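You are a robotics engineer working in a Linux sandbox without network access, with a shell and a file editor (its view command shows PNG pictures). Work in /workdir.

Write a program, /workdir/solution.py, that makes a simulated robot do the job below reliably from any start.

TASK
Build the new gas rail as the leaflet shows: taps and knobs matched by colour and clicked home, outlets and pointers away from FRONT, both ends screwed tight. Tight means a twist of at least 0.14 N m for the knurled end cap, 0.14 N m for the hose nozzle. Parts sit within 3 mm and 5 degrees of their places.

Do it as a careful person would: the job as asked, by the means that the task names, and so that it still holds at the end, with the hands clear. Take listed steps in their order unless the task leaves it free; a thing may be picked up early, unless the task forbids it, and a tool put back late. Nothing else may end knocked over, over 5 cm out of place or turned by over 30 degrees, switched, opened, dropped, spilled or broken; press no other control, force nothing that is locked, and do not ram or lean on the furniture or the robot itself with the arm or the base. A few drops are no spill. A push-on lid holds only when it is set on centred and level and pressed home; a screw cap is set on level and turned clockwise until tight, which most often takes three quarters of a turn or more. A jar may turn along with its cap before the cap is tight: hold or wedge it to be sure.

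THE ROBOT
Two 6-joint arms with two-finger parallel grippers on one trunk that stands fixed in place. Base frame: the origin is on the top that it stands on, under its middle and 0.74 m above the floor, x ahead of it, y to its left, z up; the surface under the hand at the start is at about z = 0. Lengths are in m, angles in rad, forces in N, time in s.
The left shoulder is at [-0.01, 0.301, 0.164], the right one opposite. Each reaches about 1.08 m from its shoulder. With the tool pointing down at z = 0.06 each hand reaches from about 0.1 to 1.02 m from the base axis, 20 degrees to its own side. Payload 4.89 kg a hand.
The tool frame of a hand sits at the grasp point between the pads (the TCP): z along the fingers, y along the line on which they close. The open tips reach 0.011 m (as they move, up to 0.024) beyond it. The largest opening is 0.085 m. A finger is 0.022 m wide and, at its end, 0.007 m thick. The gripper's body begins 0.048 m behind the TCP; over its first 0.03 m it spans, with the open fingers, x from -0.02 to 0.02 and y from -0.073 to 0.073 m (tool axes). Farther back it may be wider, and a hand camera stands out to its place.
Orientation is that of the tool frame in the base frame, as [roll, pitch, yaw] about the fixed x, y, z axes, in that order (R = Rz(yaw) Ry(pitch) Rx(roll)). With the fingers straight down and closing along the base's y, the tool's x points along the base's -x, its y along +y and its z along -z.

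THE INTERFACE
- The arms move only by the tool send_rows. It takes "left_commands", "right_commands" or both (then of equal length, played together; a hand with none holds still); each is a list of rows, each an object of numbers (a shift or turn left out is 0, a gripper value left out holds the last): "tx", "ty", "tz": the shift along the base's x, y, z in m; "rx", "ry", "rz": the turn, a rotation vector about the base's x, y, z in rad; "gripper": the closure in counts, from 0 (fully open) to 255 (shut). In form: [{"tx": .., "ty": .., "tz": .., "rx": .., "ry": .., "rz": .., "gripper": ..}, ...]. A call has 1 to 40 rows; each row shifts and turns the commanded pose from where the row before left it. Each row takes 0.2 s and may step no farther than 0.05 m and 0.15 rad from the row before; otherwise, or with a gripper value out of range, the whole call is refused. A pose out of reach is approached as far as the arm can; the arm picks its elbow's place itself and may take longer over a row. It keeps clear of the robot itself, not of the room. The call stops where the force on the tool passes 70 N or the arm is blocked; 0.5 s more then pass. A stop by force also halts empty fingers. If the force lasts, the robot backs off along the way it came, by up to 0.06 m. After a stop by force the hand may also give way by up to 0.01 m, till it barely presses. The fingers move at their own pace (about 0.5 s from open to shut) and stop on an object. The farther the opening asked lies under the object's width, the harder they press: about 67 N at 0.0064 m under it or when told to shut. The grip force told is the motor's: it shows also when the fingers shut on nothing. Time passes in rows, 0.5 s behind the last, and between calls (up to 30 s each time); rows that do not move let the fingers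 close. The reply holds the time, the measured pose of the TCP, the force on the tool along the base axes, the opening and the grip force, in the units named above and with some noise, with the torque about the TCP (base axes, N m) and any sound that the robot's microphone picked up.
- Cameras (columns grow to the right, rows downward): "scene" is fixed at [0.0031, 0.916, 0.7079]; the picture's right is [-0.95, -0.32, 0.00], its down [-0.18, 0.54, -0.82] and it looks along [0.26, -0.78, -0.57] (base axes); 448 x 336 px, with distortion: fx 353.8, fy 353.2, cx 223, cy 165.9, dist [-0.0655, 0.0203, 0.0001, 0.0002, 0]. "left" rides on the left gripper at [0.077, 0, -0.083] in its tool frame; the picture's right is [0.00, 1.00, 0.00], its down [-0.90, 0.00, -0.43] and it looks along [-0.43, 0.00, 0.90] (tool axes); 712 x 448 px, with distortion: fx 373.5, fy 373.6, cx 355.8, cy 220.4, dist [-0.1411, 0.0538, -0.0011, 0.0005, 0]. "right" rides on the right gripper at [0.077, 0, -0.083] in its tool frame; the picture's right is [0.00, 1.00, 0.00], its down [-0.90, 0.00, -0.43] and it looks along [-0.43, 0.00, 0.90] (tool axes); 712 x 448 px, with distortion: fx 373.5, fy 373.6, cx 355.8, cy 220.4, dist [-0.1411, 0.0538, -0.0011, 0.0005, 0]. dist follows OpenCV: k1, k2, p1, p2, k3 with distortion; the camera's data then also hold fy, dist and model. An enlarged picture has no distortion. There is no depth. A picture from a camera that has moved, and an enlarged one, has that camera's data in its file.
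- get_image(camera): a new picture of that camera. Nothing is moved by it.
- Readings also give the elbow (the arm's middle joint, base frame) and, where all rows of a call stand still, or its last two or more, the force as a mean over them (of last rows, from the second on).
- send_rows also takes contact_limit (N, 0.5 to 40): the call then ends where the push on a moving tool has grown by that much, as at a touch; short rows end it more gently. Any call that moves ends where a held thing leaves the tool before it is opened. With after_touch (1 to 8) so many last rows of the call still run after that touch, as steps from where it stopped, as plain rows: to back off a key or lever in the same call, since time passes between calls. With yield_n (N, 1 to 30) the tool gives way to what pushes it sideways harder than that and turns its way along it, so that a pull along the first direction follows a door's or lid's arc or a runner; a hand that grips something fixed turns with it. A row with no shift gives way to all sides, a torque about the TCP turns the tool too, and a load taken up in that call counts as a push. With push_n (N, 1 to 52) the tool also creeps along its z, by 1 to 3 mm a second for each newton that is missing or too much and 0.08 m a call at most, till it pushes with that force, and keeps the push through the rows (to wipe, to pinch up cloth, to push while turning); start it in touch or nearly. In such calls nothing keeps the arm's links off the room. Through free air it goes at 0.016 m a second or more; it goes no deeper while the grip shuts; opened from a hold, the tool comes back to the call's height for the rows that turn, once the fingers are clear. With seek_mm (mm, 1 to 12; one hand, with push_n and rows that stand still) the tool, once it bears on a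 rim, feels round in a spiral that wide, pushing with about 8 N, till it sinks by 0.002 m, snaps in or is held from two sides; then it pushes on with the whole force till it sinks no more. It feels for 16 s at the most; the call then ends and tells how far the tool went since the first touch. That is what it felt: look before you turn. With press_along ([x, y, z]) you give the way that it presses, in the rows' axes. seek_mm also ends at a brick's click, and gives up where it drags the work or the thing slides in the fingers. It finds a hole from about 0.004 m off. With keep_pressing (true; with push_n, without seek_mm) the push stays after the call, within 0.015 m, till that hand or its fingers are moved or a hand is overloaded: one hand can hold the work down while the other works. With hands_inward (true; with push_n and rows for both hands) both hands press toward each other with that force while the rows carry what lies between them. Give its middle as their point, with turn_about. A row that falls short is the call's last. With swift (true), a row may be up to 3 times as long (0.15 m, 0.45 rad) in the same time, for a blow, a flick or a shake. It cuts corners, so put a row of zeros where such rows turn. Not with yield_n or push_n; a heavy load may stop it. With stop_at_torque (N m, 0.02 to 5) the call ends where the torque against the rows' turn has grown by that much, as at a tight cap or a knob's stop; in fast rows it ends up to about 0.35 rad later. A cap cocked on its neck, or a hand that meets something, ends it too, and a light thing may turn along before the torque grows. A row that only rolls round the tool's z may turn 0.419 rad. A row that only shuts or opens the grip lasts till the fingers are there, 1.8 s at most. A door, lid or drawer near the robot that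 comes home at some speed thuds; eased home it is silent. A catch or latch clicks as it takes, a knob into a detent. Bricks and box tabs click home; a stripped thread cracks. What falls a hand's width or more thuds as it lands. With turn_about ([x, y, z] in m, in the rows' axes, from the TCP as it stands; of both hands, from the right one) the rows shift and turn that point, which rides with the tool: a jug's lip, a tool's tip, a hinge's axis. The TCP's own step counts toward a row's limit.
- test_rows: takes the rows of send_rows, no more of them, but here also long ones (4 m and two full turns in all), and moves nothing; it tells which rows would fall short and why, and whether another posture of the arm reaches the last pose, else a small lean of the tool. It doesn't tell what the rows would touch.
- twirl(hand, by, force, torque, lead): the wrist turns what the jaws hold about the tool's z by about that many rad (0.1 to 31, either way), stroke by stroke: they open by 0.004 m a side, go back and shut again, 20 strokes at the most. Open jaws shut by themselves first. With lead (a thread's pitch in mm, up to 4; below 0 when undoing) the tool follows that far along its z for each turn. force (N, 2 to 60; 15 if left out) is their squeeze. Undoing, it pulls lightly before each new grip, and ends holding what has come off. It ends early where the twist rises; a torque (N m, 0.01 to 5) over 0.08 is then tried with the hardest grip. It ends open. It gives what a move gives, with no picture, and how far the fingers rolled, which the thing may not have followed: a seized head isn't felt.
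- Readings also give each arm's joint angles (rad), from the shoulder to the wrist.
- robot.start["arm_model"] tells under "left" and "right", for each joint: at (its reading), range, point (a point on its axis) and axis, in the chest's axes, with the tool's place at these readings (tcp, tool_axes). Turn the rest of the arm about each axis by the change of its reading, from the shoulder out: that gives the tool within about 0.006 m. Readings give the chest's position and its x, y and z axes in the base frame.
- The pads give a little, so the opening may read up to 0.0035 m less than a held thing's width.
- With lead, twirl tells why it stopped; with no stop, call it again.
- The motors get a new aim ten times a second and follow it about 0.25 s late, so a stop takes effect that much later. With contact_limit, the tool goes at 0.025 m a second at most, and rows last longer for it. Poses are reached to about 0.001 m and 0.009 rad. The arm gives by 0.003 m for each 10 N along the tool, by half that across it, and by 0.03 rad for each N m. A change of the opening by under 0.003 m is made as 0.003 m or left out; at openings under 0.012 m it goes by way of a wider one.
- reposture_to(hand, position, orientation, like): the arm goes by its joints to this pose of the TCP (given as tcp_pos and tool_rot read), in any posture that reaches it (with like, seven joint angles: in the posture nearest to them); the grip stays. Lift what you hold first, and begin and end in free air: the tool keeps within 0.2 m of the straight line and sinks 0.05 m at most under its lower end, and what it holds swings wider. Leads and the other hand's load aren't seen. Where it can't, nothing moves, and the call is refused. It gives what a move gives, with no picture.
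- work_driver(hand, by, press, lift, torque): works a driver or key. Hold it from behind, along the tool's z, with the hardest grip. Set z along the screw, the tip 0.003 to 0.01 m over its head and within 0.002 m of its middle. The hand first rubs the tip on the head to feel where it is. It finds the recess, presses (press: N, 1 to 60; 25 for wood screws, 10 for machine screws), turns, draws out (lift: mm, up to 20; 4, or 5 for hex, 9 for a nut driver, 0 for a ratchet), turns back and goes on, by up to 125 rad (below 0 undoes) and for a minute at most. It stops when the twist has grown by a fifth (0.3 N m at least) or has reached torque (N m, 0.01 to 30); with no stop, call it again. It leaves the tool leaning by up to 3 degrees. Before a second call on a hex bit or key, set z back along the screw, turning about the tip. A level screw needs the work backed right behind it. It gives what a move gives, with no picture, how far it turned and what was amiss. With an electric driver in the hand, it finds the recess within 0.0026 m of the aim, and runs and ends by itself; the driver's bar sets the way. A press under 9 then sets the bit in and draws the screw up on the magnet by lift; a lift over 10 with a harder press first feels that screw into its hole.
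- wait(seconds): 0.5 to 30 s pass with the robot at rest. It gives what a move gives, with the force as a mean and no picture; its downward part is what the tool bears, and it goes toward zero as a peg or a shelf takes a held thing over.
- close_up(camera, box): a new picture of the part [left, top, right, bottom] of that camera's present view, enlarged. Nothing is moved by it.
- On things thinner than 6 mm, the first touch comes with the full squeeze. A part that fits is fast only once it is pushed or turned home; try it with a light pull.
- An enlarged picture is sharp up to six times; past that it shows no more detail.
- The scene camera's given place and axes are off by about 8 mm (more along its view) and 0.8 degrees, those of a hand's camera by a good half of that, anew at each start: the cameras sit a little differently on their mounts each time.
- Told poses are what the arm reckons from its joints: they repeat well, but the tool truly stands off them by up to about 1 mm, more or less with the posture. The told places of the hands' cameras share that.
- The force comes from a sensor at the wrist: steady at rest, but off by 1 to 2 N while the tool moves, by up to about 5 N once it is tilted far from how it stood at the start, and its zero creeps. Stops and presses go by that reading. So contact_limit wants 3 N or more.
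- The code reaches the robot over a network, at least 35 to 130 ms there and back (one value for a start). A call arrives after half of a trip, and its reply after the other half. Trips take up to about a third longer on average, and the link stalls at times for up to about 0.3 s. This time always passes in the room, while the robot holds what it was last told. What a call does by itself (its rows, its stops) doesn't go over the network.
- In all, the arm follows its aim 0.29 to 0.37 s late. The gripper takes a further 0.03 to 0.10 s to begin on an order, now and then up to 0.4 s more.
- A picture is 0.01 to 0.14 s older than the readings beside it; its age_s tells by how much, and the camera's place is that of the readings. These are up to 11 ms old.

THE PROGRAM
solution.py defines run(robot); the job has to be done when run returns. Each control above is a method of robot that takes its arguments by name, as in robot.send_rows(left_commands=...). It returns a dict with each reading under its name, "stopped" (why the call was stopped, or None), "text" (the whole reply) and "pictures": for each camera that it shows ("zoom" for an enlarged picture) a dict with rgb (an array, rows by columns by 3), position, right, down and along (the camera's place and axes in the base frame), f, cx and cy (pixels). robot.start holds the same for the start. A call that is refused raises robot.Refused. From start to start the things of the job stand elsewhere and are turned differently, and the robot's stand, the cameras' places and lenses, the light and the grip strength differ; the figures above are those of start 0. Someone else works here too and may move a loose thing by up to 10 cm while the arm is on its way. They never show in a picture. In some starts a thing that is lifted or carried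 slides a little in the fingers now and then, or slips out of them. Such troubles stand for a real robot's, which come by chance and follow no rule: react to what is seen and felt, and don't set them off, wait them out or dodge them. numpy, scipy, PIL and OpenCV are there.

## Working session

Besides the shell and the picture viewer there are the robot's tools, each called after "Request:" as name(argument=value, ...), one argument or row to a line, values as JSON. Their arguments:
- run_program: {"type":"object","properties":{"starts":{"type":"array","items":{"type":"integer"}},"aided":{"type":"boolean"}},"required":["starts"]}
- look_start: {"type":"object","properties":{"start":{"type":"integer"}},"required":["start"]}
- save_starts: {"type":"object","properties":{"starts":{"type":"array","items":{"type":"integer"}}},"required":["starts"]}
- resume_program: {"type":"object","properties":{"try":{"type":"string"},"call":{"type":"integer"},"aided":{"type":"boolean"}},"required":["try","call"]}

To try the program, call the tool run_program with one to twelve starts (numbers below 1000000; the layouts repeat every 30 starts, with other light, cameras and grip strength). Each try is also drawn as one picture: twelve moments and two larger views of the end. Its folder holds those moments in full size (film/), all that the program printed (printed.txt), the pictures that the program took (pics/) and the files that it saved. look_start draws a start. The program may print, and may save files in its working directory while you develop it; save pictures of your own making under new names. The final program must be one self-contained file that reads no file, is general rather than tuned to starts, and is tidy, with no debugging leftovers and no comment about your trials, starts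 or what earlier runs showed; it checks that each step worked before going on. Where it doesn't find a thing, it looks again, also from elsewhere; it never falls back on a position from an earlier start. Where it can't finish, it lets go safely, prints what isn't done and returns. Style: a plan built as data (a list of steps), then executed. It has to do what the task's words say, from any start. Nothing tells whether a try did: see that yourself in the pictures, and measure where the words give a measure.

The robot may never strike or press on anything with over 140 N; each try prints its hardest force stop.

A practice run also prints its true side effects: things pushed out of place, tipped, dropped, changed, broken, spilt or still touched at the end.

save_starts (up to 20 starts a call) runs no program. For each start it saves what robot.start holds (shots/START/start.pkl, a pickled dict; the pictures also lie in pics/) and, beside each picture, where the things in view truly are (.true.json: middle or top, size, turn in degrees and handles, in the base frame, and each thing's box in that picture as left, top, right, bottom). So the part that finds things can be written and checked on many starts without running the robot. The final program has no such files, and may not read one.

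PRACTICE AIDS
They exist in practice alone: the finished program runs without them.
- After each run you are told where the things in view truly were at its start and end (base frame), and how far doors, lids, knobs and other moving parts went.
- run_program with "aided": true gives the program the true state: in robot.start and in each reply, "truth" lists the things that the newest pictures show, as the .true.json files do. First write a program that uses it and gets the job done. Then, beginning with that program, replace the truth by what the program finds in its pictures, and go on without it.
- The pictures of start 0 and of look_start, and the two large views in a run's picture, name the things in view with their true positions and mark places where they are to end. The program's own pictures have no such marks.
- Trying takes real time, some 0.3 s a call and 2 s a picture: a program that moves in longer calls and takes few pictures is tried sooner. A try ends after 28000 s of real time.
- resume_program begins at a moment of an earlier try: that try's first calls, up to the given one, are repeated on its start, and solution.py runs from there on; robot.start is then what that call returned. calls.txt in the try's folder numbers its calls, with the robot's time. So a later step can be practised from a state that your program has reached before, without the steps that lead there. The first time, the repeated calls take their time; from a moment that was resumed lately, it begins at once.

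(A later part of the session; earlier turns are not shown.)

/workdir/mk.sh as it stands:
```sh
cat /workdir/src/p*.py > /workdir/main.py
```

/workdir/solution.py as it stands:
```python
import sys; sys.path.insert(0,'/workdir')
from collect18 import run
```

```bash
cd /workdir; sh mk.sh; printf "import sys; sys.path.insert(0,'/workdir')\nfrom dev import run\n" > solution.py; python -c "import main"; cat rep.py; cat layouts.txt | head -70
```

```text
"""Short report of run logs: python rep.py 016"""
import sys,glob,re
import numpy as np
for d in sorted(sum((glob.glob(f'/workdir/runs/{a}*') for a in sys.argv[1:]),[])):
    try: L=open(d+'/log.txt').read().split('\n')
    except Exception: print(d,'no log'); continue
    print('=====',d.split('/')[-1])
    junk=[];orc=0;seek=[];ctx=''
    for l in L:
        s=l.strip()
        if '==' in s: ctx=s.split('==')[1].strip()
        if '!!' in s or s.startswith(('File','Trace')) or re.match(r'\w+Error',s): print('  ',s[:170])
        elif 'STUDY' in s or ('GRIP' in s and 'stopover False' not in s): print('  ',s[:170])
        elif ' ID ' in s:
            m=re.search(r'ID (\w+ \w+) (0\.\d\d)',s)
            if m:
                sc=float(m[2])
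                if 'JUNK' in s and sc>.2: junk.append((sc,m[1],re.search(r'o\d\d\d',s)[0]))
                elif 'JUNK' not in s and .2<sc<.45: print('  ',s[:170])
        elif ' FIT ' in s:
            m=re.search(r'(0\.\d\d) d \[(.*?)\] \[(.*?)\]',s); sc=float(m[1]); dd=np.array(m[2].split(),float); rr=np.array(m[3].split(),float)
            if sc<.45 or abs(rr).max()>(9 if 'check' in s else 3) or ('check' in s and abs(dd).max()>4) or (ctx.startswith('inspect') and abs(dd).max()>2): print('  ',s[:150],'|',ctx)
        elif ' RAIL ' in s:
            m=re.search(r'RAIL (0\.\d\d) \[.*?\] \[(.*?)\]',s)
            if not ctx.startswith('set_up') and (float(m[1])<.5 or abs(np.array(m[2].split(),float)).max()>2): print('  ',s[:120],'|',ctx)
        elif 'oracle' in s: orc+=1
        elif 'seek' in s: seek.append(s.split()[0]+' '+ctx)
    print('   junk',sorted(junk)[::-1][:4],'oracle',orc,'seek',seek)
== 0 [0.4746, 0.0229, 0.2972] [0.56, -0.3953, 0.3649] [-0.0001, -0.0, 0.164]
   ignition switch [0.51,-0.181,0.018] y-104.0 t0; ignition switch [0.341,-0.13,0.018] y61.0 t0; small tap [0.442,0.338,0.047] y0.0 t0; small knob [0.442,-0.24,0.025] y-70.0 t0; medium tap [0.362,0.338,0.047] y0.0 t0; medium knob [0.362,-0.24,0.025] y-125.0 t0; large tap [0.282,0.338,0.047] y0.0 t0; large knob [0.282,-0.24,0.025] y-80.0 t0; knurled end cap [0.436,0.454,0.023] y124.0 t0; hose nozzle [0.512,0.194,0.026] y-52.0 t90; new manifold [0.372,0.08,0.051] y-90.0 t0; rail work board [0.372,0.08,0.014] y-90.0 t0; wok hob leaflet [0.641,-0.155,0.133] y-90.0 t0; orange t-shirt [0.368,-0.428,0.036] yNone tNone; rail leaflet [0.651,0.299,0.133] y-91.0 t0; washing basket [0.377,-0.431,0.04] y0.0 t0
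== 1 [0.3884, -0.015, 0.3589] [0.5041, -0.6055, 0.3069] [-0.0003, -0.0, 0.164]
   ignition switch [0.397,-0.102,0.018] y-145.0 t0; ignition switch [0.196,-0.121,0.018] y-171.0 t0; ignition switch [0.114,-0.259,0.006] y111.0 t0; small tap [0.392,0.288,0.047] y0.0 t0; small knob [0.392,-0.29,0.025] y-70.0 t0; medium tap [0.312,0.288,0.047] y0.0 t0; medium knob [0.299,-0.307,0.025] y168.0 t0; large tap [0.232,0.288,0.047] y0.0 t0; large knob [0.232,-0.29,0.025] y-80.0 t0; knurled end cap [0.34,0.374,0.023] y139.0 t0; hose nozzle [0.399,0.173,0.026] y-32.0 t90; new manifold [0.322,0.03,0.051] y-90.0 t0; orange t-shirt [0.318,-0.478,0.036] yNone tNone; washing basket [0.327,-0.481,0.04] y0.0 t0; rail work board [0.322,0.03,0.014] y-90.0 t0; wok hob leaflet [0.591,-0.205,0.133] y-90.0 t0
== 2 [0.5293, 0.1869, 0.36] [0.475, -0.2977, 0.3198] [0.0003, 0.0001, 0.164]
   ignition switch [0.416,0.086,0.018] y-107.0 t0; ignition switch [0.247,-0.123,0.018] y86.0 t0; ignition switch [0.153,-0.123,0.014] y95.0 t90; small tap [0.392,0.338,0.047] y0.0 t0; small knob [0.396,-0.259,0.025] y-164.0 t0; medium tap [0.312,0.338,0.047] y0.0 t0; medium knob [0.295,-0.259,0.025] y135.0 t0; large tap [0.232,0.338,0.047] y0.0 t0; large knob [0.232,-0.24,0.025] y-80.0 t0; knurled end cap [0.424,0.257,0.023] y-84.0 t0; hose nozzle [0.266,0.424,0.026] y-33.0 t90; wok hob leaflet [0.591,-0.155,0.133] y-90.0 t0; rail leaflet [0.601,0.332,0.133] y-90.0 t0; orange t-shirt [0.318,-0.428,0.036] yNone tNone; washing basket [0.327,-0.431,0.04] y0.0 t0; new manifold [0.322,0.08,0.051] y-90.0 t0
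== 3 [0.5586, 0.0495, 0.323] [0.4985, -0.4077, 0.3716] [-0.0001, -0.0002, 0.1639]
   ignition switch [0.474,0.095,0.018] y-32.0 t0; ignition switch [0.348,-0.221,0.018] y-32.0 t0; ignition switch [0.227,-0.228,0.018] y-5.0 t0; small tap [0.442,0.288,0.047] y0.0 t0; small knob [0.442,-0.29,0.025] y-70.0 t0; medium tap [0.362,0.288,0.047] y0.0 t0; medium knob [0.359,-0.282,0.025] y48.0 t0; large tap [0.282,0.288,0.047] y0.0 t0; large knob [0.282,-0.29,0.025] y-80.0 t0; knurled end cap [0.402,0.326,0.023] y-91.0 t0; hose nozzle [0.441,0.033,0.026] y95.0 t90; rail leaflet [0.641,0.265,0.133] y-90.0 t0; new manifold [0.372,0.03,0.051] y-90.0 t0; wok hob leaflet [0.641,-0.205,0.133] y-90.0 t0; orange t-shirt [0.368,-0.478,0.036] yNone tNone; rail work board [0.372,0.03,0.014] y-90.0 t0
== 4 [0.5564, 0.069, 0.3409] [0.5143, -0.4274, 0.3167] [0.0001, 0.0, 0.164]
   ignition switch [0.506,-0.098,0.018] y90.0 t0; ignition switch [0.315,-0.148,0.018] y89.0 t0; ignition switch [0.087,-0.222,0.006] y106.0 t0; small tap [0.442,0.338,0.047] y0.0 t0; small knob [0.442,-0.24,0.025] y-70.0 t0; medium tap [0.362,0.338,0.047] y0.0 t0; medium knob [0.362,-0.24,0.025] y-125.0 t0; large tap [0.282,0.338,0.047] y0.0 t0; knurled end cap [0.443,0.252,0.023] y-14.0 t0; hose nozzle [0.367,0.449,0.026] y121.0 t90; orange t-shirt [0.368,-0.428,0.036] yNone tNone; washing basket [0.377,-0.431,0.04] y0.0 t0; wok hob leaflet [0.641,-0.155,0.133] y-90.0 t0; new manifold [0.372,0.08,0.051] y-90.0 t0; rail leaflet [0.649,0.312,0.133] y-89.0 t0; rail work board [0.372,0.08,0.014] y-90.0 t0
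== 5 [0.4732, 0.0347, 0.3] [0.4738, -0.4486, 0.3067] [0.0, -0.0, 0.164]
   ignition switch [0.502,-0.067,0.018] y178.0 t0; ignition switch [0.337,-0.175,0.018] y-26.0 t0; ignition switch [0.208,-0.21,0.013] y103.0 t33; small tap [0.442,0.288,0.047] y0.0 t0; small knob [0.46,-0.288,0.025] y-10.0 t0; medium tap [0.362,0.288,0.047] y0.0 t0; medium knob [0.362,-0.29,0.025] y-125.0 t0; large tap [0.282,0.288,0.047] y0.0 t0; large knob [0.282,-0.29,0.025] y-80.0 t0; knurled end cap [0.483,0.173,0.023] y-106.0 t0; hose nozzle [0.476,0.394,0.026] y152.0 t90; new manifold [0.372,0.03,0.051] y-90.0 t0; orange t-shirt [0.368,-0.478,0.036] yNone tNone; washing basket [0.377,-0.481,0.04] y0.0 t0; rail work board [0.372,0.03,0.014] y-90.0 t0; rail leaflet [0.641,0.265,0.133] y-90.0 t0
== 6 [0.555, 0.08, 0.3598] [0.4927, -0.3762, 0.2818] [0.0001, -0.0, 0.1642]
   ignition switch [0.487,-0.037,0.018] y-156.0 t0; ignition switch [0.311,-0.172,0.018] y-159.0 t0; ignition switch [0.236,-0.158,0.018] y-36.0 t0; small tap [0.442,0.338,0.047] y0.0 t0; small knob [0.442,-0.24,0.025] y-70.0 t0; medium tap [0.362,0.338,0.047] y0.0 t0; medium knob [0.362,-0.24,0.025] y-125.0 t0; large tap [0.282,0.338,0.047] y0.0 t0; large knob [0.282,-0.24,0.025] y-80.0 t0; knurled end cap [0.326,0.46,0.023] y108.0 t0; hose nozzle [0.456,0.221,0.026] y55.0 t90; orange t-shirt [0.368,-0.428,0.036] yNone tNone; washing basket [0.377,-0.431,0.04] y0.0 t0; wok hob leaflet [0.641,-0.155,0.133] y-90.0 t0; new manifold [0.372,0.08,0.051] y-90.0 t0; rail work board [0.372,0.08,0.014] y-90.0 t0
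== 7 [0.5609, 0.0335, 0.2726] [0.5361, -0.4791, 0.3102] [0.0, 0.0001, 0.1642]
   ignition switch [0.414,-0.081,0.018] y-108.0 t0; ignition switch [0.334,-0.186,0.018] y-5.0 t0; small tap [0.392,0.288,0.047] y0.0 t0; small knob [0.372,-0.286,0.025] y-157.0 t0; medium tap [0.312,0.288,0.047] y0.0 t0; medium knob [0.312,-0.29,0.025] y-125.0 t0; large tap [0.232,0.288,0.047] y0.0 t0; large knob [0.232,-0.29,0.025] y-80.0 t0; knurled end cap [0.304,0.392,0.023] y9.0 t0; hose nozzle [0.383,0.338,0.026] y95.0 t90; rail leaflet [0.596,0.26,0.133] y-89.0 t0; wok hob leaflet [0.591,-0.205,0.133] y-90.0 t0; new manifold [0.322,0.03,0.051] y-90.0 t0; orange t-shirt [0.318,-0.478,0.036] yNone tNone; washing basket [0.327,-0.481,0.04] y0.0 t0; rail work board [0.322,0.03,0.014] y-90.0 t0
== 8 [0.5438, 0.1379, 0.3277] [0.5606, -0.3804, 0.374] [-0.0, 0.0, 0.1638]
   ignition switch [0.48,-0.018,0.018] y8.0 t0; ignition switch [0.328,-0.072,0.018] y-72.0 t0; ignition switch [0.224,-0.125,0.018] y-39.0 t0; small tap [0.442,0.388,0.047] y0.0 t0; small knob [0.442,-0.19,0.025] y-70.0 t0; medium tap [0.362,0.388,0.047] y0.0 t0; medium knob [0.367,-0.204,0.025] y-4.0 t0; large tap [0.282,0.388,0.047] y0.0 t0; large knob [0.266,-0.188,0.025] y36.0 t0; knurled end cap [0.36,0.466,0.023] y-66.0 t0; hose nozzle [0.47,0.227,0.026] y3.0 t90; new manifold [0.372,0.13,0.051] y-90.0 t0; rail leaflet [0.643,0.37,0.133] y-90.0 t0; wok hob leaflet [0.641,-0.105,0.133] y-90.0 t0; rail work board [0.372,0.13,0.014] y-90.0 t0; orange t-shirt [0.368,-0.378,0.036] yNone tNone
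== 9 [0.3838, -0.0595, 0.313] [0.4017, -0.5553, 0.3374] [0.0001, 0.0001, 0.164]
   ignition switch [0.455,-0.272,0.018] y15.0 t0; ignition switch [0.249,-0.207,0.018] y67.0 t0; ignition switch [0.14,-0.199,0.006] y85.0 t0; small tap [0.392,0.238,0.047] y0.0 t0; small knob [0.392,-0.34,0.025] y-70.0 t0; medium tap [0.312,0.238,0.047] y0.0 t0; medium knob [0.312,-0.34,0.025] y-125.0 t0; large tap [0.232,0.238,0.047] y0.0 t0; large knob [0.232,-0.34,0.025] y-80.0 t0; knurled end cap [0.45,0.319,0.023] y-112.0 t0; hose nozzle [0.42,0.075,0.026] y159.0 t90; new manifold [0.322,-0.02,0.051] y-90.0 t0; orange t-shirt [0.318,-0.528,0.036] yNone tNone; rail work board [0.322,-0.02,0.014] y-90.0 t0; washing basket [0.327,-0.531,0.04] y0.0 t0; wok hob leaflet [0.591,-0.255,0.133] y-90.0 t0
== 10 [0.5465, 0.125, 0.3423] [0.6369, -0.4209, 0.2976] [0.0001, 0.0001, 0.164]
   ignition switch [0.436,0.061,0.018] y-116.0 t0; ignition switch [0.293,-0.123,0.018] y-110.0 t0; ignition switch [0.194,-0.087,0.018] y-114.0 t0; small tap [0.392,0.338,0.047] y0.0 t0; small knob [0.392,-0.24,0.025] y-70.0 t0; medium tap [0.312,0.338,0.047] y0.0 t0; medium knob [0.312,-0.24,0.025] y-125.0 t0; large tap [0.232,0.338,0.047] y0.0 t0; large knob [0.232,-0.24,0.025] y-80.0 t0; knurled end cap [0.326,0.475,0.023] y-92.0 t0; hose nozzle [0.347,0.392,0.026] y-154.0 t90; rail leaflet [0.597,0.285,0.133] y-92.0 t0; wok hob leaflet [0.591,-0.155,0.133] y-90.0 t0; new manifold [0.322,0.08,0.051] y-90.0 t0; rail work board [0.322,0.08,0.014] y-90.0 t0; orange t-shirt [0.318,-0.428,0.036] yNone tNone
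== 11 [0.6136, 0.2455, 0.3028] [0.6024, -0.313, 0.3435] [-0.0001, 0.0, 0.1639]
   ignition switch [0.447,0.192,0.018] y-96.0 t0; ignition switch [0.337,-0.078,0.018] y-176.0 t0; ignition switch [0.255,-0.064,0.018] y169.0 t0; small tap [0.442,0.388,0.047] y0.0 t0; small knob [0.442,-0.19,0.025] y-70.0 t0; medium tap [0.362,0.388,0.047] y0.0 t0; medium knob [0.362,-0.19,0.025] y-125.0 t0; large tap [0.282,0.388,0.047] y0.0 t0; large knob [0.282,-0.19,0.025] y-80.0 t0; knurled end cap [0.308,0.439,0.023] y-102.0 t0; hose nozzle [0.473,0.26,0.026] y86.0 t90; rail leaflet [0.646,0.333,0.133] y-89.0 t0; wok hob leaflet [0.641,-0.105,0.133] y-90.0 t0; new manifold [0.372,0.13,0.051] y-90.0 t0; orange t-shirt [0.368,-0.378,0.036] yNone tNone; rail work board [0.372,0.13,0.014] y-90.0 t0
== 12 [0.6409, 0.0931, 0.2857] [0.5105, -0.4322, 0.366] [0.0001, 0.0, 0.1641]
   ignition switch [0.461,0.118,0.018] y122.0 t0; ignition switch [0.299,-0.117,0.018] y-104.0 t0; ignition switch [0.252,-0.225,0.018] y-123.0 t0; small tap [0.442,0.288,0.047] y0.0 t0; small knob [0.442,-0.29,0.025] y-70.0 t0; medium tap [0.362,0.288,0.047] y0.0 t0; medium knob [0.362,-0.29,0.025] y-125.0 t0; large tap [0.282,0.288,0.047] y0.0 t0; large knob [0.282,-0.29,0.025] y-80.0 t0; knurled end cap [0.41,0.232,0.023] y8.0 t0; hose nozzle [0.491,0.209,0.026] y-123.0 t90; rail leaflet [0.641,0.265,0.133] y-90.0 t0; wok hob leaflet [0.641,-0.205,0.133] y-90.0 t0; orange t-shirt [0.368,-0.478,0.036] yNone tNone; new manifold [0.372,0.03,0.051] y-90.0 t0; washing basket [0.377,-0.481,0.04] y0.0 t0
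== 13 [0.5921, 0.3288, 0.2966] [0.4977, -0.2583, 0.3435] [-0.0002, 0.0, 0.1641]
   ignition switch [0.439,0.131,0.018] y147.0 t0; ignition switch [0.273,-0.071,0.018] y159.0 t0; small tap [0.392,0.388,0.047] y0.0 t0; small knob [0.402,-0.21,0.025] y141.0 t0; medium tap [0.312,0.388,0.047] y0.0 t0; medium knob [0.312,-0.19,0.025] y-125.0 t0; large tap [0.232,0.388,0.047] y0.0 t0; large knob [0.232,-0.19,0.025] y-80.0 t0; knurled end cap [0.277,0.44,0.023] y43.0 t0; hose nozzle [0.351,0.566,0.014] y113.0 t89; rail leaflet [0.602,0.381,0.133] y-90.0 t0; wok hob leaflet [0.591,-0.105,0.133] y-90.0 t0; orange t-shirt [0.318,-0.378,0.036] yNone tNone; washing basket [0.327,-0.381,0.04] y0.0 t0; new manifold [0.322,0.13,0.051] y-90.0 t0; rail work board [0.322,0.13,0.014] y-90.0 t0
== 14 [0.3883, 0.0018, 0.3707] [0.467, -0.5405, 0.2773] [0.0001, 0.0001, 0.1639]
   ignition switch [0.434,-0.086,0.018] y32.0 t0; ignition switch [0.294,-0.275,0.018] y27.0 t0; ignition switch [0.178,-0.256,0.018] y-67.0 t0; small tap [0.392,0.238,0.047] y0.0 t0; small knob [0.392,-0.34,0.025] y-70.0 t0; medium tap [0.312,0.238,0.047] y0.0 t0; medium knob [0.327,-0.341,0.025] y43.0 t0; large tap [0.232,0.238,0.047] y0.0 t0; large knob [0.232,-0.34,0.025] y-80.0 t0; knurled end cap [0.441,0.347,0.023] y-23.0 t0; hose nozzle [0.398,0.293,0.026] y62.0 t90; orange t-shirt [0.318,-0.528,0.036] yNone tNone; washing basket [0.327,-0.531,0.04] y0.0 t0; new manifold [0.322,-0.02,0.051] y-90.0 t0; wok hob leaflet [0.591,-0.255,0.133] y-90.0 t0; rail work board [0.322,-0.02,0.014] y-90.0 t0
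== 15 [0.3854, -0.0479, 0.319] [0.4677, -0.4812, 0.3427] [0.0, 0.0001, 0.1639]
   ignition switch [0.488,-0.148,0.018] y147.0 t0; ignition switch [0.294,-0.21,0.018] y69.0 t0; ignition switch [0.221,-0.285,0.018] y-20.0 t0; small tap [0.442,0.288,0.047] y0.0 t0; small knob [0.442,-0.29,0.025] y-70.0 t0; medium tap [0.362,0.288,0.047] y0.0 t0; medium knob [0.357,-0.27,0.025] y148.0 t0; large tap [0.282,0.288,0.047] y0.0 t0; large knob [0.282,-0.29,0.025] y-80.0 t0; knurled end cap [0.469,0.398,0.023] y-30.0 t0; hose nozzle [0.502,0.047,0.026] y74.0 t90; new manifold [0.372,0.03,0.051] y-90.0 t0; orange t-shirt [0.368,-0.478,0.036] yNone tNone; rail work board [0.372,0.03,0.014] y-90.0 t0; washing basket [0.377,-0.481,0.04] y0.0 t0; wok hob leaflet [0.641,-0.205,0.133] y-90.0 t0
== 16 [0.551, 0.1045, 0.2965] [0.6222, -0.4045, 0.2825] [-0.0001, -0.0002, 0.164]
   ignition switch [0.511,0.091,0.018] y60.0 t0; ignition switch [0.361,-0.223,0.018] y-179.0 t0; ignition switch [0.251,-0.161,0.018] y-179.0 t0; small tap [0.442,0.288,0.047] y0.0 t0; small knob [0.439,-0.309,0.025] y55.0 t0; medium tap [0.362,0.288,0.047] y0.0 t0; medium knob [0.371,-0.308,0.025] y-146.0 t0; large tap [0.282,0.288,0.047] y0.0 t0; large knob [0.282,-0.29,0.025] y-80.0 t0; knurled end cap [0.498,0.195,0.023] y-67.0 t0; hose nozzle [0.368,0.394,0.026] y-144.0 t90; wok hob leaflet [0.641,-0.205,0.133] y-90.0 t0; rail leaflet [0.649,0.293,0.133] y-90.0 t0; new manifold [0.372,0.03,0.051] y-90.0 t0; rail work board [0.372,0.03,0.014] y-90.0 t0; orange t-shirt [0.368,-0.478,0.036] yNone tNone
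== 17 [0.625, 0.2414, 0.3044] [0.6038, -0.3235, 0.3152] [-0.0001, 0.0, 0.164]
   ignition switch [0.465,0.173,0.018] y4.0 t0; ignition switch [0.242,-0.032,0.018] y38.0 t0; ignition switch [0.16,-0.219,0.006] y132.0 t0; small tap [0.442,0.388,0.047] y0.0 t0; small knob [0.442,-0.19,0.025] y-70.0 t0; medium tap [0.362,0.388,0.047] y0.0 t0; medium knob [0.348,-0.185,0.025] y7.0 t0; large knob [0.282,-0.19,0.025] y-80.0 t0; knurled end cap [0.418,0.332,0.023] y156.0 t0; hose nozzle [0.474,0.303,0.026] y-88.0 t90; rail leaflet [0.648,0.374,0.133] y-89.0 t0; wok hob leaflet [0.641,-0.105,0.133] y-90.0 t0; orange t-shirt [0.368,-0.378,0.036] yNone tNone; washing basket [0.377,-0.381,0.04] y0.0 t0; new manifold [0.372,0.13,0.051] y-90.0 t0; rail work board [0.372,0.13,0.014] y-90.0 t0
== 18 [0.4668, 0.0853, 0.3706] [0.6025, -0.4535, 0.3363] [-0.0001, 0.0001, 0.1641]
   ignition switch [0.502,-0.067,0.018] y72.0 t0; ignition switch [0.268,-0.127,0.018] y-79.0 t0; ignition switch [0.226,-0.224,0.018] y-13.0 t0; small tap [0.442,0.288,0.047] y0.0 t0; small knob [0.426,-0.306,0.025] y-72.0 t0; medium tap [0.362,0.288,0.047] y0.0 t0; medium knob [0.362,-0.29,0.025] y-125.0 t0; large tap [0.282,0.288,0.047] y0.0 t0; large knob [0.282,-0.29,0.025] y-80.0 t0; knurled end cap [0.417,0.375,0.023] y-5.0 t0; hose nozzle [0.391,0.471,0.014] y76.0 t89; new manifold [0.372,0.03,0.051] y-90.0 t0; wok hob leaflet [0.641,-0.205,0.133] y-90.0 t0; rail leaflet [0.642,0.244,0.133] y-91.0 t0; rail work board [0.372,0.03,0.014] y-90.0 t0; orange t-shirt [0.368,-0.478,0.036] yNone tNone
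== 19 [0.5291, 0.1873, 0.3699] [0.471, -0.3046, 0.2932] [0.0001, 0.0, 0.164]
   ignition switch [0.404,0.007,0.018] y135.0 t0; ignition switch [0.227,-0.028,0.018] y-45.0 t0; ignition switch [0.205,-0.132,0.018] y118.0 t0; small tap [0.392,0.388,0.047] y0.0 t0; small knob [0.392,-0.19,0.025] y-70.0 t0; medium tap [0.312,0.388,0.047] y0.0 t0; medium knob [0.312,-0.19,0.025] y-125.0 t0; large tap [0.232,0.388,0.047] y0.0 t0; large knob [0.232,-0.19,0.025] y-80.0 t0; knurled end cap [0.382,0.558,0.013] y6.0 t87; hose nozzle [0.437,0.305,0.026] y121.0 t90; orange t-shirt [0.318,-0.378,0.036] yNone tNone; wok hob leaflet [0.591,-0.105,0.133] y-90.0 t0; washing basket [0.327,-0.381,0.04] y0.0 t0; rail leaflet [0.6,0.358,0.133] y-91.0 t0; new manifold [0.322,0.13,0.051] y-90.0 t0
== 20 [0.5533, 0.0921, 0.2854] [0.5672, -0.4231, 0.2714] [-0.0, -0.0001, 0.1639]
   ignition switch [0.496,-0.06,0.018] y172.0 t0; ignition switch [0.167,-0.133,0.006] y-104.0 t0; ignition switch [0.211,-0.221,0.014] y90.0 t43; small tap [0.442,0.288,0.047] y0.0 t0; small knob [0.435,-0.266,0.025] y30.0 t0; medium tap [0.362,0.288,0.047] y0.0 t0; medium knob [0.355,-0.275,0.025] y99.0 t0; large tap [0.282,0.288,0.047] y0.0 t0; large knob [0.263,-0.282,0.025] y76.0 t0; knurled end cap [0.337,0.416,0.023] y17.0 t0; hose nozzle [0.462,0.412,0.026] y-12.0 t85; rail leaflet [0.641,0.265,0.133] y-90.0 t0; wok hob leaflet [0.641,-0.205,0.133] y-90.0 t0; orange t-shirt [0.368,-0.478,0.036] yNone tNone; new manifold [0.372,0.03,0.051] y-90.0 t0; washing basket [0.377,-0.481,0.04] y0.0 t0
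== 21 [0.5607, -0.0132, 0.3092] [0.2923, -0.768, 0.3385] [-0.0001, -0.0001, 0.1641]
   ignition switch [0.415,-0.046,0.018] y-50.0 t0; ignition switch [0.229,-0.218,0.018] y11.0 t0; ignition switch [0.177,-0.32,0.018] y96.0 t0; small tap [0.392,0.188,0.047] y0.0 t0; small knob [0.404,-0.385,0.025] y-98.0 t0; medium tap [0.312,0.188,0.047] y0.0 t0; medium knob [0.312,-0.39,0.025] y-125.0 t0; large tap [0.232,0.188,0.047] y0.0 t0; large knob [0.232,-0.39,0.025] y-80.0 t0; knurled end cap [0.221,0.312,0.023] y-107.0 t0; hose nozzle [0.442,0.216,0.026] y-33.0 t90; rail leaflet [0.591,0.165,0.133] y-90.0 t0; orange t-shirt [0.318,-0.578,0.036] yNone tNone; new manifold [0.322,-0.07,0.051] y-90.0 t0; washing basket [0.327,-0.581,0.04] y0.0 t0; wok hob leaflet [0.591,-0.305,0.133] y-90.0 t0
== 22 [0.39, 0.6571, 0.4077] [0.6125, -0.3261, 0.3168] [0.0001, 0.0001, 0.164]
   ignition switch [0.31,-0.084,0.018] y98.0 t0; ignition switch [0.153,-0.224,0.011] y-142.0 t26; small tap [0.392,0.388,0.047] y0.0 t0; small knob [0.401,-0.199,0.025] y-52.0 t0; medium tap [0.312,0.388,0.047] y0.0 t0; medium knob [0.312,-0.19,0.025] y-125.0 t0; large tap [0.232,0.388,0.047] y0.0 t0; large knob [0.232,-0.19,0.025] y-80.0 t0; knurled end cap [0.333,0.524,0.023] y8.0 t0; hose nozzle [0.433,0.466,0.026] y180.0 t90; wok hob leaflet [0.591,-0.105,0.133] y-90.0 t0; checked tea towel [0.355,0.67,0.021] yNone tNone; orange t-shirt [0.318,-0.378,0.036] yNone tNone; washing basket [0.327,-0.381,0.04] y0.0 t0
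== 23 [0.4735, -0.0333, 0.2802] [0.4426, -0.4791, 0.3343] [-0.0002, -0.0001, 0.164]
   ignition switch [0.456,-0.386,0.018] y114.0 t0; ignition switch [0.29,-0.238,0.018] y-26.0 t0; ignition switch [0.184,-0.206,0.018] y-167.0 t0; small tap [0.392,0.238,0.047] y0.0 t0; small knob [0.38,-0.33,0.025] y-50.0 t0; medium tap [0.312,0.238,0.047] y0.0 t0; medium knob [0.297,-0.34,0.025] y175.0 t0; large tap [0.232,0.238,0.047] y0.0 t0; large knob [0.232,-0.34,0.025] y-80.0 t0; knurled end cap [0.297,0.358,0.023] y20.0 t0; hose nozzle [0.361,0.374,0.026] y-23.0 t90; new manifold [0.322,-0.02,0.051] y-90.0 t0; rail work board [0.322,-0.02,0.014] y-90.0 t0; wok hob leaflet [0.591,-0.255,0.133] y-90.0 t0; orange t-shirt [0.318,-0.528,0.036] yNone tNone; rail leaflet [0.591,0.215,0.133] y-90.0 t0
== 24 [0.5891, 0.2364, 0.3288] [0.5047, -0.2458, 0.3764] [0.0001, 0.0002, 0.1639]
   ignition switch [0.497,0.082,0.018] y-167.0 t0; ignition switch [0.321,-0.072,0.018] y48.0 t0; small tap [0.442,0.388,0.047] y0.0 t0; small knob [0.446,-0.203,0.025] y74.0 t0; medium tap [0.362,0.388,0.047] y0.0 t0; medium knob [0.362,-0.19,0.025] y-125.0 t0; large tap [0.282,0.388,0.047] y0.0 t0; large knob [0.282,-0.19,0.025] y-80.0 t0; knurled end cap [0.508,0.311,0.023] y129.0 t0; hose nozzle [0.459,0.284,0.026] y10.0 t90; rail leaflet [0.641,0.365,0.133] y-90.0 t0; wok hob leaflet [0.641,-0.105,0.133] y-90.0 t0; new manifold [0.372,0.13,0.051] y-90.0 t0; orange t-shirt [0.368,-0.378,0.036] yNone tNone; rail work board [0.372,0.13,0.014] y-90.0 t0; washing basket [0.377,-0.381,0.04] y0.0 t0
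== 25 [0.3876, -0.0235, 0.3784] [0.4746, -0.3941, 0.2862] [0.0001, 0.0, 0.1641]
   ignition switch [0.499,-0.292,0.018] y4.0 t0; ignition switch [0.362,-0.2,0.018] y-90.0 t0; ignition switch [0.241,-0.158,0.018] y-112.0 t0; small tap [0.442,0.288,0.047] y0.0 t0; small knob [0.45,-0.277,0.025] y-101.0 t0; medium tap [0.362,0.288,0.047] y0.0 t0; medium knob [0.362,-0.29,0.025] y-125.0 t0; large tap [0.282,0.288,0.047] y0.0 t0; large knob [0.282,-0.29,0.025] y-80.0 t0; knurled end cap [0.465,0.454,0.013] y-3.0 t87; hose nozzle [0.472,0.191,0.026] y-174.0 t90; orange t-shirt [0.368,-0.478,0.036] yNone tNone; washing basket [0.377,-0.481,0.04] y0.0 t0; wok hob leaflet [0.641,-0.205,0.133] y-90.0 t0; new manifold [0.372,0.03,0.051] y-90.0 t0; rail work board [0.372,0.03,0.014] y-90.0 t0
== 26 [0.4744, -0.0197, 0.2886] [0.3931, -0.4886, 0.3652] [-0.0001, 0.0001, 0.164]
   ignition switch [0.486,-0.267,0.018] y-4.0 t0; ignition switch [0.225,-0.222,0.018] y10.0 t0; small tap [0.442,0.188,0.047] y0.0 t0; small knob [0.442,-0.39,0.025] y-70.0 t0; medium tap [0.362,0.188,0.047] y0.0 t0; medium knob [0.362,-0.39,0.025] y-125.0 t0; large tap [0.282,0.188,0.047] y0.0 t0; large knob [0.282,-0.39,0.025] y-80.0 t0; knurled end cap [0.308,0.312,0.023] y114.0 t0; hose nozzle [0.464,0.063,0.026] y-168.0 t90; new manifold [0.372,-0.07,0.051] y-90.0 t0; rail work board [0.372,-0.07,0.014] y-90.0 t0; orange t-shirt [0.368,-0.578,0.036] yNone tNone; rail leaflet [0.644,0.218,0.133] y-90.0 t0; washing basket [0.377,-0.581,0.04] y0.0 t0; wok hob leaflet [0.641,-0.305,0.133] y-90.0 t0
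== 27 [0.4576, 0.4302, 0.3237] [0.4611, -0.5192, 0.2753] [-0.0, -0.0001, 0.164]
   ignition switch [0.332,-0.33,0.018] y-88.0 t0; ignition switch [0.205,-0.113,0.018] y-162.0 t0; ignition switch [0.23,-0.178,0.018] y32.0 t0; small tap [0.392,0.288,0.047] y0.0 t0; small knob [0.382,-0.282,0.025] y74.0 t0; medium tap [0.312,0.288,0.047] y0.0 t0; medium knob [0.3,-0.28,0.025] y173.0 t0; large knob [0.232,-0.29,0.025] y-80.0 t0; knurled end cap [0.319,0.414,0.023] y99.0 t0; hose nozzle [0.406,0.172,0.026] y-77.0 t90; orange t-shirt [0.318,-0.478,0.036] yNone tNone; washing basket [0.327,-0.481,0.04] y0.0 t0; rail leaflet [0.593,0.274,0.133] y-89.0 t0; checked tea towel [0.355,0.57,0.021] yNone tNone; wok hob leaflet [0.591,-0.205,0.133] y-90.0 t0
== 28 [0.4653, 0.0962, 0.3598] [0.5489, -0.378, 0.3129] [-0.0, 0.0, 0.164]
   ignition switch [0.504,-0.116,0.018] y35.0 t0; ignition switch [0.357,-0.185,0.018] y-2.0 t0; ignition switch [0.211,-0.139,0.014] y105.0 t42; small tap [0.442,0.288,0.047] y0.0 t0; small knob [0.442,-0.29,0.025] y-70.0 t0; medium tap [0.362,0.288,0.047] y0.0 t0; medium knob [0.344,-0.294,0.025] y-22.0 t0; large tap [0.282,0.288,0.047] y0.0 t0; large knob [0.282,-0.29,0.025] y-80.0 t0; knurled end cap [0.495,0.423,0.023] y-129.0 t0; hose nozzle [0.33,0.373,0.026] y11.0 t90; wok hob leaflet [0.641,-0.205,0.133] y-90.0 t0; new manifold [0.372,0.03,0.051] y-90.0 t0; orange t-shirt [0.368,-0.478,0.036] yNone tNone; washing basket [0.377,-0.481,0.04] y0.0 t0; rail leaflet [0.642,0.246,0.133] y-90.0 t0
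== 29 [0.3857, -0.0464, 0.3463] [0.5294, -0.519, 0.3358] [-0.0, 0.0001, 0.1639]
   ignition switch [0.474,-0.184,0.018] y-122.0 t0; ignition switch [0.299,-0.165,0.018] y-136.0 t0; ignition switch [0.212,-0.221,0.014] y154.0 t46; small tap [0.442,0.288,0.047] y0.0 t0; small knob [0.423,-0.295,0.025] y73.0 t0; medium tap [0.362,0.288,0.047] y0.0 t0; medium knob [0.362,-0.29,0.025] y-125.0 t0; large tap [0.282,0.288,0.047] y0.0 t0; large knob [0.264,-0.293,0.025] y179.0 t0; knurled end cap [0.417,0.429,0.023] y13.0 t0; hose nozzle [0.447,0.081,0.026] y132.0 t90; new manifold [0.372,0.03,0.051] y-90.0 t0; orange t-shirt [0.368,-0.478,0.036] yNone tNone; washing basket [0.377,-0.481,0.04] y0.0 t0; rail work board [0.372,0.03,0.014] y-90.0 t0; wok hob leaflet [0.641,-0.205,0.133] y-90.0 t0
```

Request:
run_program(
  starts=[27,28,29,49,32,43],
  aided=true,
)

```text
start 27: the program ran to its end; ended at 661 s after 502 calls; force stops 0; side effects: none; picture: runs/019_start27/film.png
truly, at the start (base frame, m): ignition switch middle [0.332, -0.33, 0.018], turned -88.0 degrees; ignition switch middle [0.205, -0.113, 0.018], turned -162.0 degrees; ignition switch middle [0.23, -0.178, 0.018], turned 32.0 degrees; small gas tap middle [0.392, 0.288, 0.047], turned 0.0 degrees; small control knob middle [0.382, -0.282, 0.025], turned 74.0 degrees; medium gas tap middle [0.312, 0.288, 0.047], turned 0.0 degrees; medium control knob middle [0.3, -0.28, 0.025], turned 173.0 degrees; large control knob middle [0.232, -0.29, 0.025], turned -80.0 degrees; knurled end cap middle [0.319, 0.414, 0.023], turned 99.0 degrees; hose nozzle middle [0.406, 0.172, 0.026], turned -77.0 degrees; orange t-shirt middle [0.318, -0.478, 0.036], its own corners (two of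 the hem, then the upper outer ends) [[0.322, -0.557, 0.005], [0.314, -0.485, 0.005], [0.416, -0.429, 0.005], [0.241, -0.533, 0.005]], the middle of its top edge [0.341, -0.394, 0.009], 21% lying open; washing basket middle [0.327, -0.481, 0.04], turned 0.0 degrees; gas rail leaflet middle [0.593, 0.274, 0.133], turned -89.0 degrees; checked tea towel middle [0.355, 0.57, 0.021], its own corners [[0.211, 0.57, 0.001], [0.367, 0.506, 0.001], [0.453, 0.635, 0.001], [0.317, 0.613, 0.004]], 22% lying open; wok hob leaflet middle [0.591, -0.205, 0.133], turned -90.0 degrees
truly, at the end (base frame, m): ignition switch middle [0.321, 0.03, 0.114], turned -147.0 degrees; ignition switch middle [0.321, 0.105, 0.114], turned 47.0 degrees; small gas tap middle [0.33, 0.105, 0.103], turned -90.0 degrees; small control knob middle [0.322, 0.105, 0.135], turned -90.0 degrees; medium gas tap middle [0.33, 0.03, 0.103], turned -90.0 degrees; medium control knob middle [0.322, 0.03, 0.135], turned -90.0 degrees; large gas tap middle [0.33, -0.045, 0.103], turned -90.0 degrees; large control knob middle [0.322, -0.045, 0.135], turned -91.0 degrees; knurled end cap middle [0.322, 0.17, 0.085], turned 41.0 degrees; hose nozzle middle [0.322, -0.11, 0.099], turned 96.0 degrees
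661 The gas rail is built.

start 28: the program ran to its end; ended at 669 s after 503 calls; force stops 0; side effects: none; picture: runs/019_start28/film.png
truly, at the start (base frame, m): ignition switch middle [0.504, -0.116, 0.018], turned 35.0 degrees; ignition switch middle [0.357, -0.185, 0.018], turned -2.0 degrees; ignition switch middle [0.211, -0.139, 0.014], turned 105.0 degrees; small gas tap middle [0.442, 0.288, 0.047], turned 0.0 degrees; small control knob middle [0.442, -0.29, 0.025], turned -70.0 degrees; medium gas tap middle [0.362, 0.288, 0.047], turned 0.0 degrees; medium control knob middle [0.344, -0.294, 0.025], turned -22.0 degrees; large gas tap middle [0.282, 0.288, 0.047], turned 0.0 degrees; large control knob middle [0.282, -0.29, 0.025], turned -80.0 degrees; knurled end cap middle [0.495, 0.423, 0.023], turned -129.0 degrees; hose nozzle middle [0.33, 0.373, 0.026], turned 11.0 degrees; wok hob leaflet middle [0.641, -0.205, 0.133], turned -90.0 degrees; new gas manifold middle [0.372, 0.03, 0.051], turned -90.0 degrees; orange t-shirt middle [0.368, -0.478, 0.036], its own corners (two of the hem, then the upper outer ends) [[0.372, -0.557, 0.005], [0.364, -0.485, 0.005], [0.466, -0.429, 0.005], [0.291, -0.533, 0.005]], the middle of its top edge [0.391, -0.394, 0.009], 21% lying open; washing basket middle [0.377, -0.481, 0.04], turned 0.0 degrees; gas rail leaflet middle [0.642, 0.246, 0.133], turned -90.0 degrees
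truly, at the end (base frame, m): ignition switch middle [0.372, 0.031, 0.114], turned 50.0 degrees; ignition switch middle [0.372, 0.106, 0.114], turned 42.0 degrees; ignition switch middle [0.371, -0.045, 0.114], turned 63.0 degrees; small gas tap middle [0.38, 0.106, 0.103], turned -90.0 degrees; small control knob middle [0.372, 0.106, 0.135], turned -90.0 degrees; medium gas tap middle [0.38, 0.031, 0.103], turned -90.0 degrees; medium control knob middle [0.372, 0.031, 0.135], turned -90.0 degrees; large gas tap middle [0.38, -0.044, 0.103], turned -90.0 degrees; large control knob middle [0.372, -0.044, 0.135], turned -90.0 degrees; knurled end cap middle [0.372, 0.171, 0.085], turned -152.0 degrees; hose nozzle middle [0.372, -0.109, 0.099], turned 123.0 degrees
669 The gas rail is built.

start 29: the program ran to its end; ended at 271 s after 210 calls; force stops 0; side effects: none; picture: runs/019_start29/film.png
truly, at the start (base frame, m): ignition switch middle [0.474, -0.184, 0.018], turned -122.0 degrees; ignition switch middle [0.299, -0.165, 0.018], turned -136.0 degrees; ignition switch middle [0.212, -0.221, 0.014], turned 154.0 degrees; small gas tap middle [0.442, 0.288, 0.047], turned 0.0 degrees; small control knob middle [0.423, -0.295, 0.025], turned 73.0 degrees; medium gas tap middle [0.362, 0.288, 0.047], turned 0.0 degrees; medium control knob middle [0.362, -0.29, 0.025], turned -125.0 degrees; large gas tap middle [0.282, 0.288, 0.047], turned 0.0 degrees; large control knob middle [0.264, -0.293, 0.025], turned 179.0 degrees; knurled end cap middle [0.417, 0.429, 0.023], turned 13.0 degrees; hose nozzle middle [0.447, 0.081, 0.026], turned 132.0 degrees; new gas manifold middle [0.372, 0.03, 0.051], turned -90.0 degrees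; orange t-shirt middle [0.368, -0.478, 0.036], its own corners (two of the hem, then the upper outer ends) [[0.372, -0.557, 0.005], [0.364, -0.485, 0.005], [0.466, -0.429, 0.005], [0.291, -0.533, 0.005]], the middle of its top edge [0.391, -0.394, 0.009], 21% lying open; washing basket middle [0.377, -0.481, 0.04], turned 0.0 degrees; gas rail work board middle [0.372, 0.03, 0.014], turned -90.0 degrees; wok hob leaflet middle [0.641, -0.205, 0.133], turned -90.0 degrees
truly, at the end (base frame, m): ignition switch middle [0.474, -0.184, 0.018], turned -122.0 degrees; ignition switch middle [0.299, -0.165, 0.018], turned -136.0 degrees; ignition switch middle [0.211, -0.221, 0.014], turned 155.0 degrees; small gas tap middle [0.442, 0.288, 0.047], turned 0.0 degrees; small control knob middle [0.423, -0.295, 0.025], turned 73.0 degrees; medium gas tap middle [0.362, 0.288, 0.047], turned 0.0 degrees; medium control knob middle [0.362, -0.29, 0.025], turned -125.0 degrees; large gas tap middle [0.282, 0.288, 0.047], turned 0.0 degrees; large control knob middle [0.264, -0.293, 0.025], turned 179.0 degrees; knurled end cap middle [0.417, 0.429, 0.023], turned 13.0 degrees; hose nozzle middle [0.372, -0.11, 0.099], turned -115.0 degrees
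177 Setback: there is no way to take the end cap
193 Setback: there is no way to take the end cap
207 Setback: there is no way to take the end cap
220 Setback: there is no way to take the end cap
233 Setback: there is no way to take the end cap
245 Setback: there is no way to take the end cap
258 Setback: there is no way to take the end cap
271 Not done: screw on the end cap; click in the blue tap; click in the green tap; click in the white tap; set a switch on the blue tap; set a switch on the green tap; set a switch on the white tap; click on the blue knob; click on the green knob; click on the white knob

start 49: the program ran to its end; ended at 669 s after 511 calls; force stops 0; side effects: none; picture: runs/019_start49/film.png
truly, at the start (base frame, m): ignition switch middle [0.404, 0.007, 0.018], turned 135.0 degrees; ignition switch middle [0.227, -0.028, 0.018], turned -45.0 degrees; ignition switch middle [0.205, -0.132, 0.018], turned 118.0 degrees; small gas tap middle [0.392, 0.388, 0.047], turned 0.0 degrees; small control knob middle [0.392, -0.19, 0.025], turned -70.0 degrees; medium gas tap middle [0.312, 0.388, 0.047], turned 0.0 degrees; medium control knob middle [0.312, -0.19, 0.025], turned -125.0 degrees; large gas tap middle [0.232, 0.388, 0.047], turned 0.0 degrees; large control knob middle [0.232, -0.19, 0.025], turned -80.0 degrees; knurled end cap middle [0.382, 0.558, 0.013], turned 6.0 degrees; hose nozzle middle [0.437, 0.305, 0.026], turned 121.0 degrees; wok hob leaflet middle [0.591, -0.105, 0.133], turned -90.0 degrees; gas rail leaflet middle [0.6, 0.358, 0.133], turned -91.0 degrees; new gas manifold middle [0.322, 0.13, 0.051], turned -90.0 degrees; gas rail work board middle [0.322, 0.13, 0.014], turned -90.0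 degrees; orange t-shirt middle [0.318, -0.378, 0.036], its own corners (two of the hem, then the upper outer ends) [[0.322, -0.457, 0.005], [0.314, -0.385, 0.005], [0.416, -0.329, 0.005], [0.241, -0.433, 0.005]], the middle of its top edge [0.341, -0.294, 0.009], 21% lying open
truly, at the end (base frame, m): ignition switch middle [0.323, 0.205, 0.114], turned 179.0 degrees; ignition switch middle [0.323, 0.131, 0.114], turned -29.0 degrees; ignition switch middle [0.323, 0.055, 0.114], turned 135.0 degrees; small gas tap middle [0.331, 0.205, 0.103], turned -90.0 degrees; small control knob middle [0.323, 0.205, 0.135], turned -90.0 degrees; medium gas tap middle [0.33, 0.13, 0.103], turned -91.0 degrees; medium control knob middle [0.322, 0.13, 0.135], turned -90.0 degrees; large gas tap middle [0.33, 0.055, 0.103], turned -90.0 degrees; large control knob middle [0.322, 0.055, 0.135], turned -91.0 degrees; knurled end cap middle [0.323, 0.27, 0.085], turned 115.0 degrees; hose nozzle middle [0.322, -0.01, 0.099], turned -114.0 degrees
669 The gas rail is built.

start 32: the program ran to its end; ended at 807 s after 588 calls; force stops 0; side effects: none; picture: runs/019_start32/film.png
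truly, at the start (base frame, m): ignition switch middle [0.416, 0.086, 0.018], turned -107.0 degrees; ignition switch middle [0.247, -0.123, 0.018], turned 86.0 degrees; ignition switch middle [0.153, -0.123, 0.014], turned 95.0 degrees; small gas tap middle [0.392, 0.338, 0.047], turned 0.0 degrees; small control knob middle [0.396, -0.259, 0.025], turned -164.0 degrees; medium gas tap middle [0.312, 0.338, 0.047], turned 0.0 degrees; medium control knob middle [0.295, -0.259, 0.025], turned 135.0 degrees; large gas tap middle [0.232, 0.338, 0.047], turned 0.0 degrees; large control knob middle [0.232, -0.24, 0.025], turned -80.0 degrees; knurled end cap middle [0.424, 0.257, 0.023], turned -84.0 degrees; hose nozzle middle [0.266, 0.424, 0.026], turned -33.0 degrees; gas rail leaflet middle [0.601, 0.332, 0.133], turned -90.0 degrees; wok hob leaflet middle [0.591, -0.155, 0.133], turned -90.0 degrees; orange t-shirt middle [0.318, -0.428, 0.036], its own corners (two of the hem, then the upper outer ends) [[0.322, -0.507, 0.005], [0.314, -0.435, 0.005], [0.416, -0.379, 0.005], [0.241, -0.483, 0.005]], the middle of its top edge [0.341, -0.344, 0.009], 21% lying open; washing basket middle [0.327, -0.431, 0.04], turned 0.0 degrees; new gas manifold middle [0.322, 0.08, 0.051], turned -90.0 degrees
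truly, at the end (base frame, m): ignition switch middle [0.322, 0.155, 0.114], turned -99.0 degrees; ignition switch middle [0.322, 0.08, 0.114], turned 164.0 degrees; small gas tap middle [0.33, 0.155, 0.103], turned -90.0 degrees; small control knob middle [0.322, 0.155, 0.135], turned -90.0 degrees; medium gas tap middle [0.33, 0.08, 0.103], turned -90.0 degrees; medium control knob middle [0.322, 0.08, 0.135], turned -90.0 degrees; large gas tap middle [0.33, 0.005, 0.103], turned -88.0 degrees; large control knob middle [0.322, 0.005, 0.135], turned -90.0 degrees; knurled end cap middle [0.322, 0.22, 0.085], turned -81.0 degrees; hose nozzle middle [0.322, -0.06, 0.099], turned 34.0 degrees
520 Setback: the right hand has no clear way
807 The gas rail is built.

start 43: the program ran to its end; ended at 664 s after 518 calls; force stops 0; side effects: none; picture: runs/019_start43/film.png
truly, at the start (base frame, m): ignition switch middle [0.439, 0.131, 0.018], turned 147.0 degrees; small gas tap middle [0.392, 0.388, 0.047], turned 0.0 degrees; small control knob middle [0.402, -0.21, 0.025], turned 141.0 degrees; medium gas tap middle [0.312, 0.388, 0.047], turned 0.0 degrees; medium control knob middle [0.312, -0.19, 0.025], turned -125.0 degrees; large gas tap middle [0.232, 0.388, 0.047], turned 0.0 degrees; large control knob middle [0.232, -0.19, 0.025], turned -80.0 degrees; knurled end cap middle [0.277, 0.44, 0.023], turned 43.0 degrees; hose nozzle middle [0.351, 0.566, 0.014], turned 113.0 degrees; gas rail leaflet middle [0.602, 0.381, 0.133], turned -90.0 degrees; wok hob leaflet middle [0.591, -0.105, 0.133], turned -90.0 degrees; new gas manifold middle [0.322, 0.13, 0.051], turned -90.0 degrees; gas rail work board middle [0.322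, 0.13, 0.014], turned -90.0 degrees; orange t-shirt middle [0.318, -0.378, 0.036], its own corners (two of the hem, then the upper outer ends) [[0.322, -0.457, 0.005], [0.314, -0.385, 0.005], [0.416, -0.329, 0.005], [0.241, -0.433, 0.005]], the middle of its top edge [0.341, -0.294, 0.009], 21% lying open; washing basket middle [0.327, -0.381, 0.04], turned 0.0 degrees
truly, at the end (base frame, m): ignition switch middle [0.323, 0.13, 0.114], turned 150.0 degrees; ignition switch middle [0.323, 0.205, 0.114], turned 174.0 degrees; small gas tap middle [0.331, 0.205, 0.103], turned -91.0 degrees; small control knob middle [0.323, 0.205, 0.135], turned -90.0 degrees; medium gas tap middle [0.33, 0.13, 0.103], turned -90.0 degrees; medium control knob middle [0.322, 0.13, 0.135], turned -90.0 degrees; large gas tap middle [0.33, 0.055, 0.103], turned -90.0 degrees; large control knob middle [0.322, 0.055, 0.135], turned -90.0 degrees; knurled end cap middle [0.323, 0.27, 0.085], turned 45.0 degrees; hose nozzle middle [0.322, -0.01, 0.099], turned 67.0 degrees
664 The gas rail is built.
```

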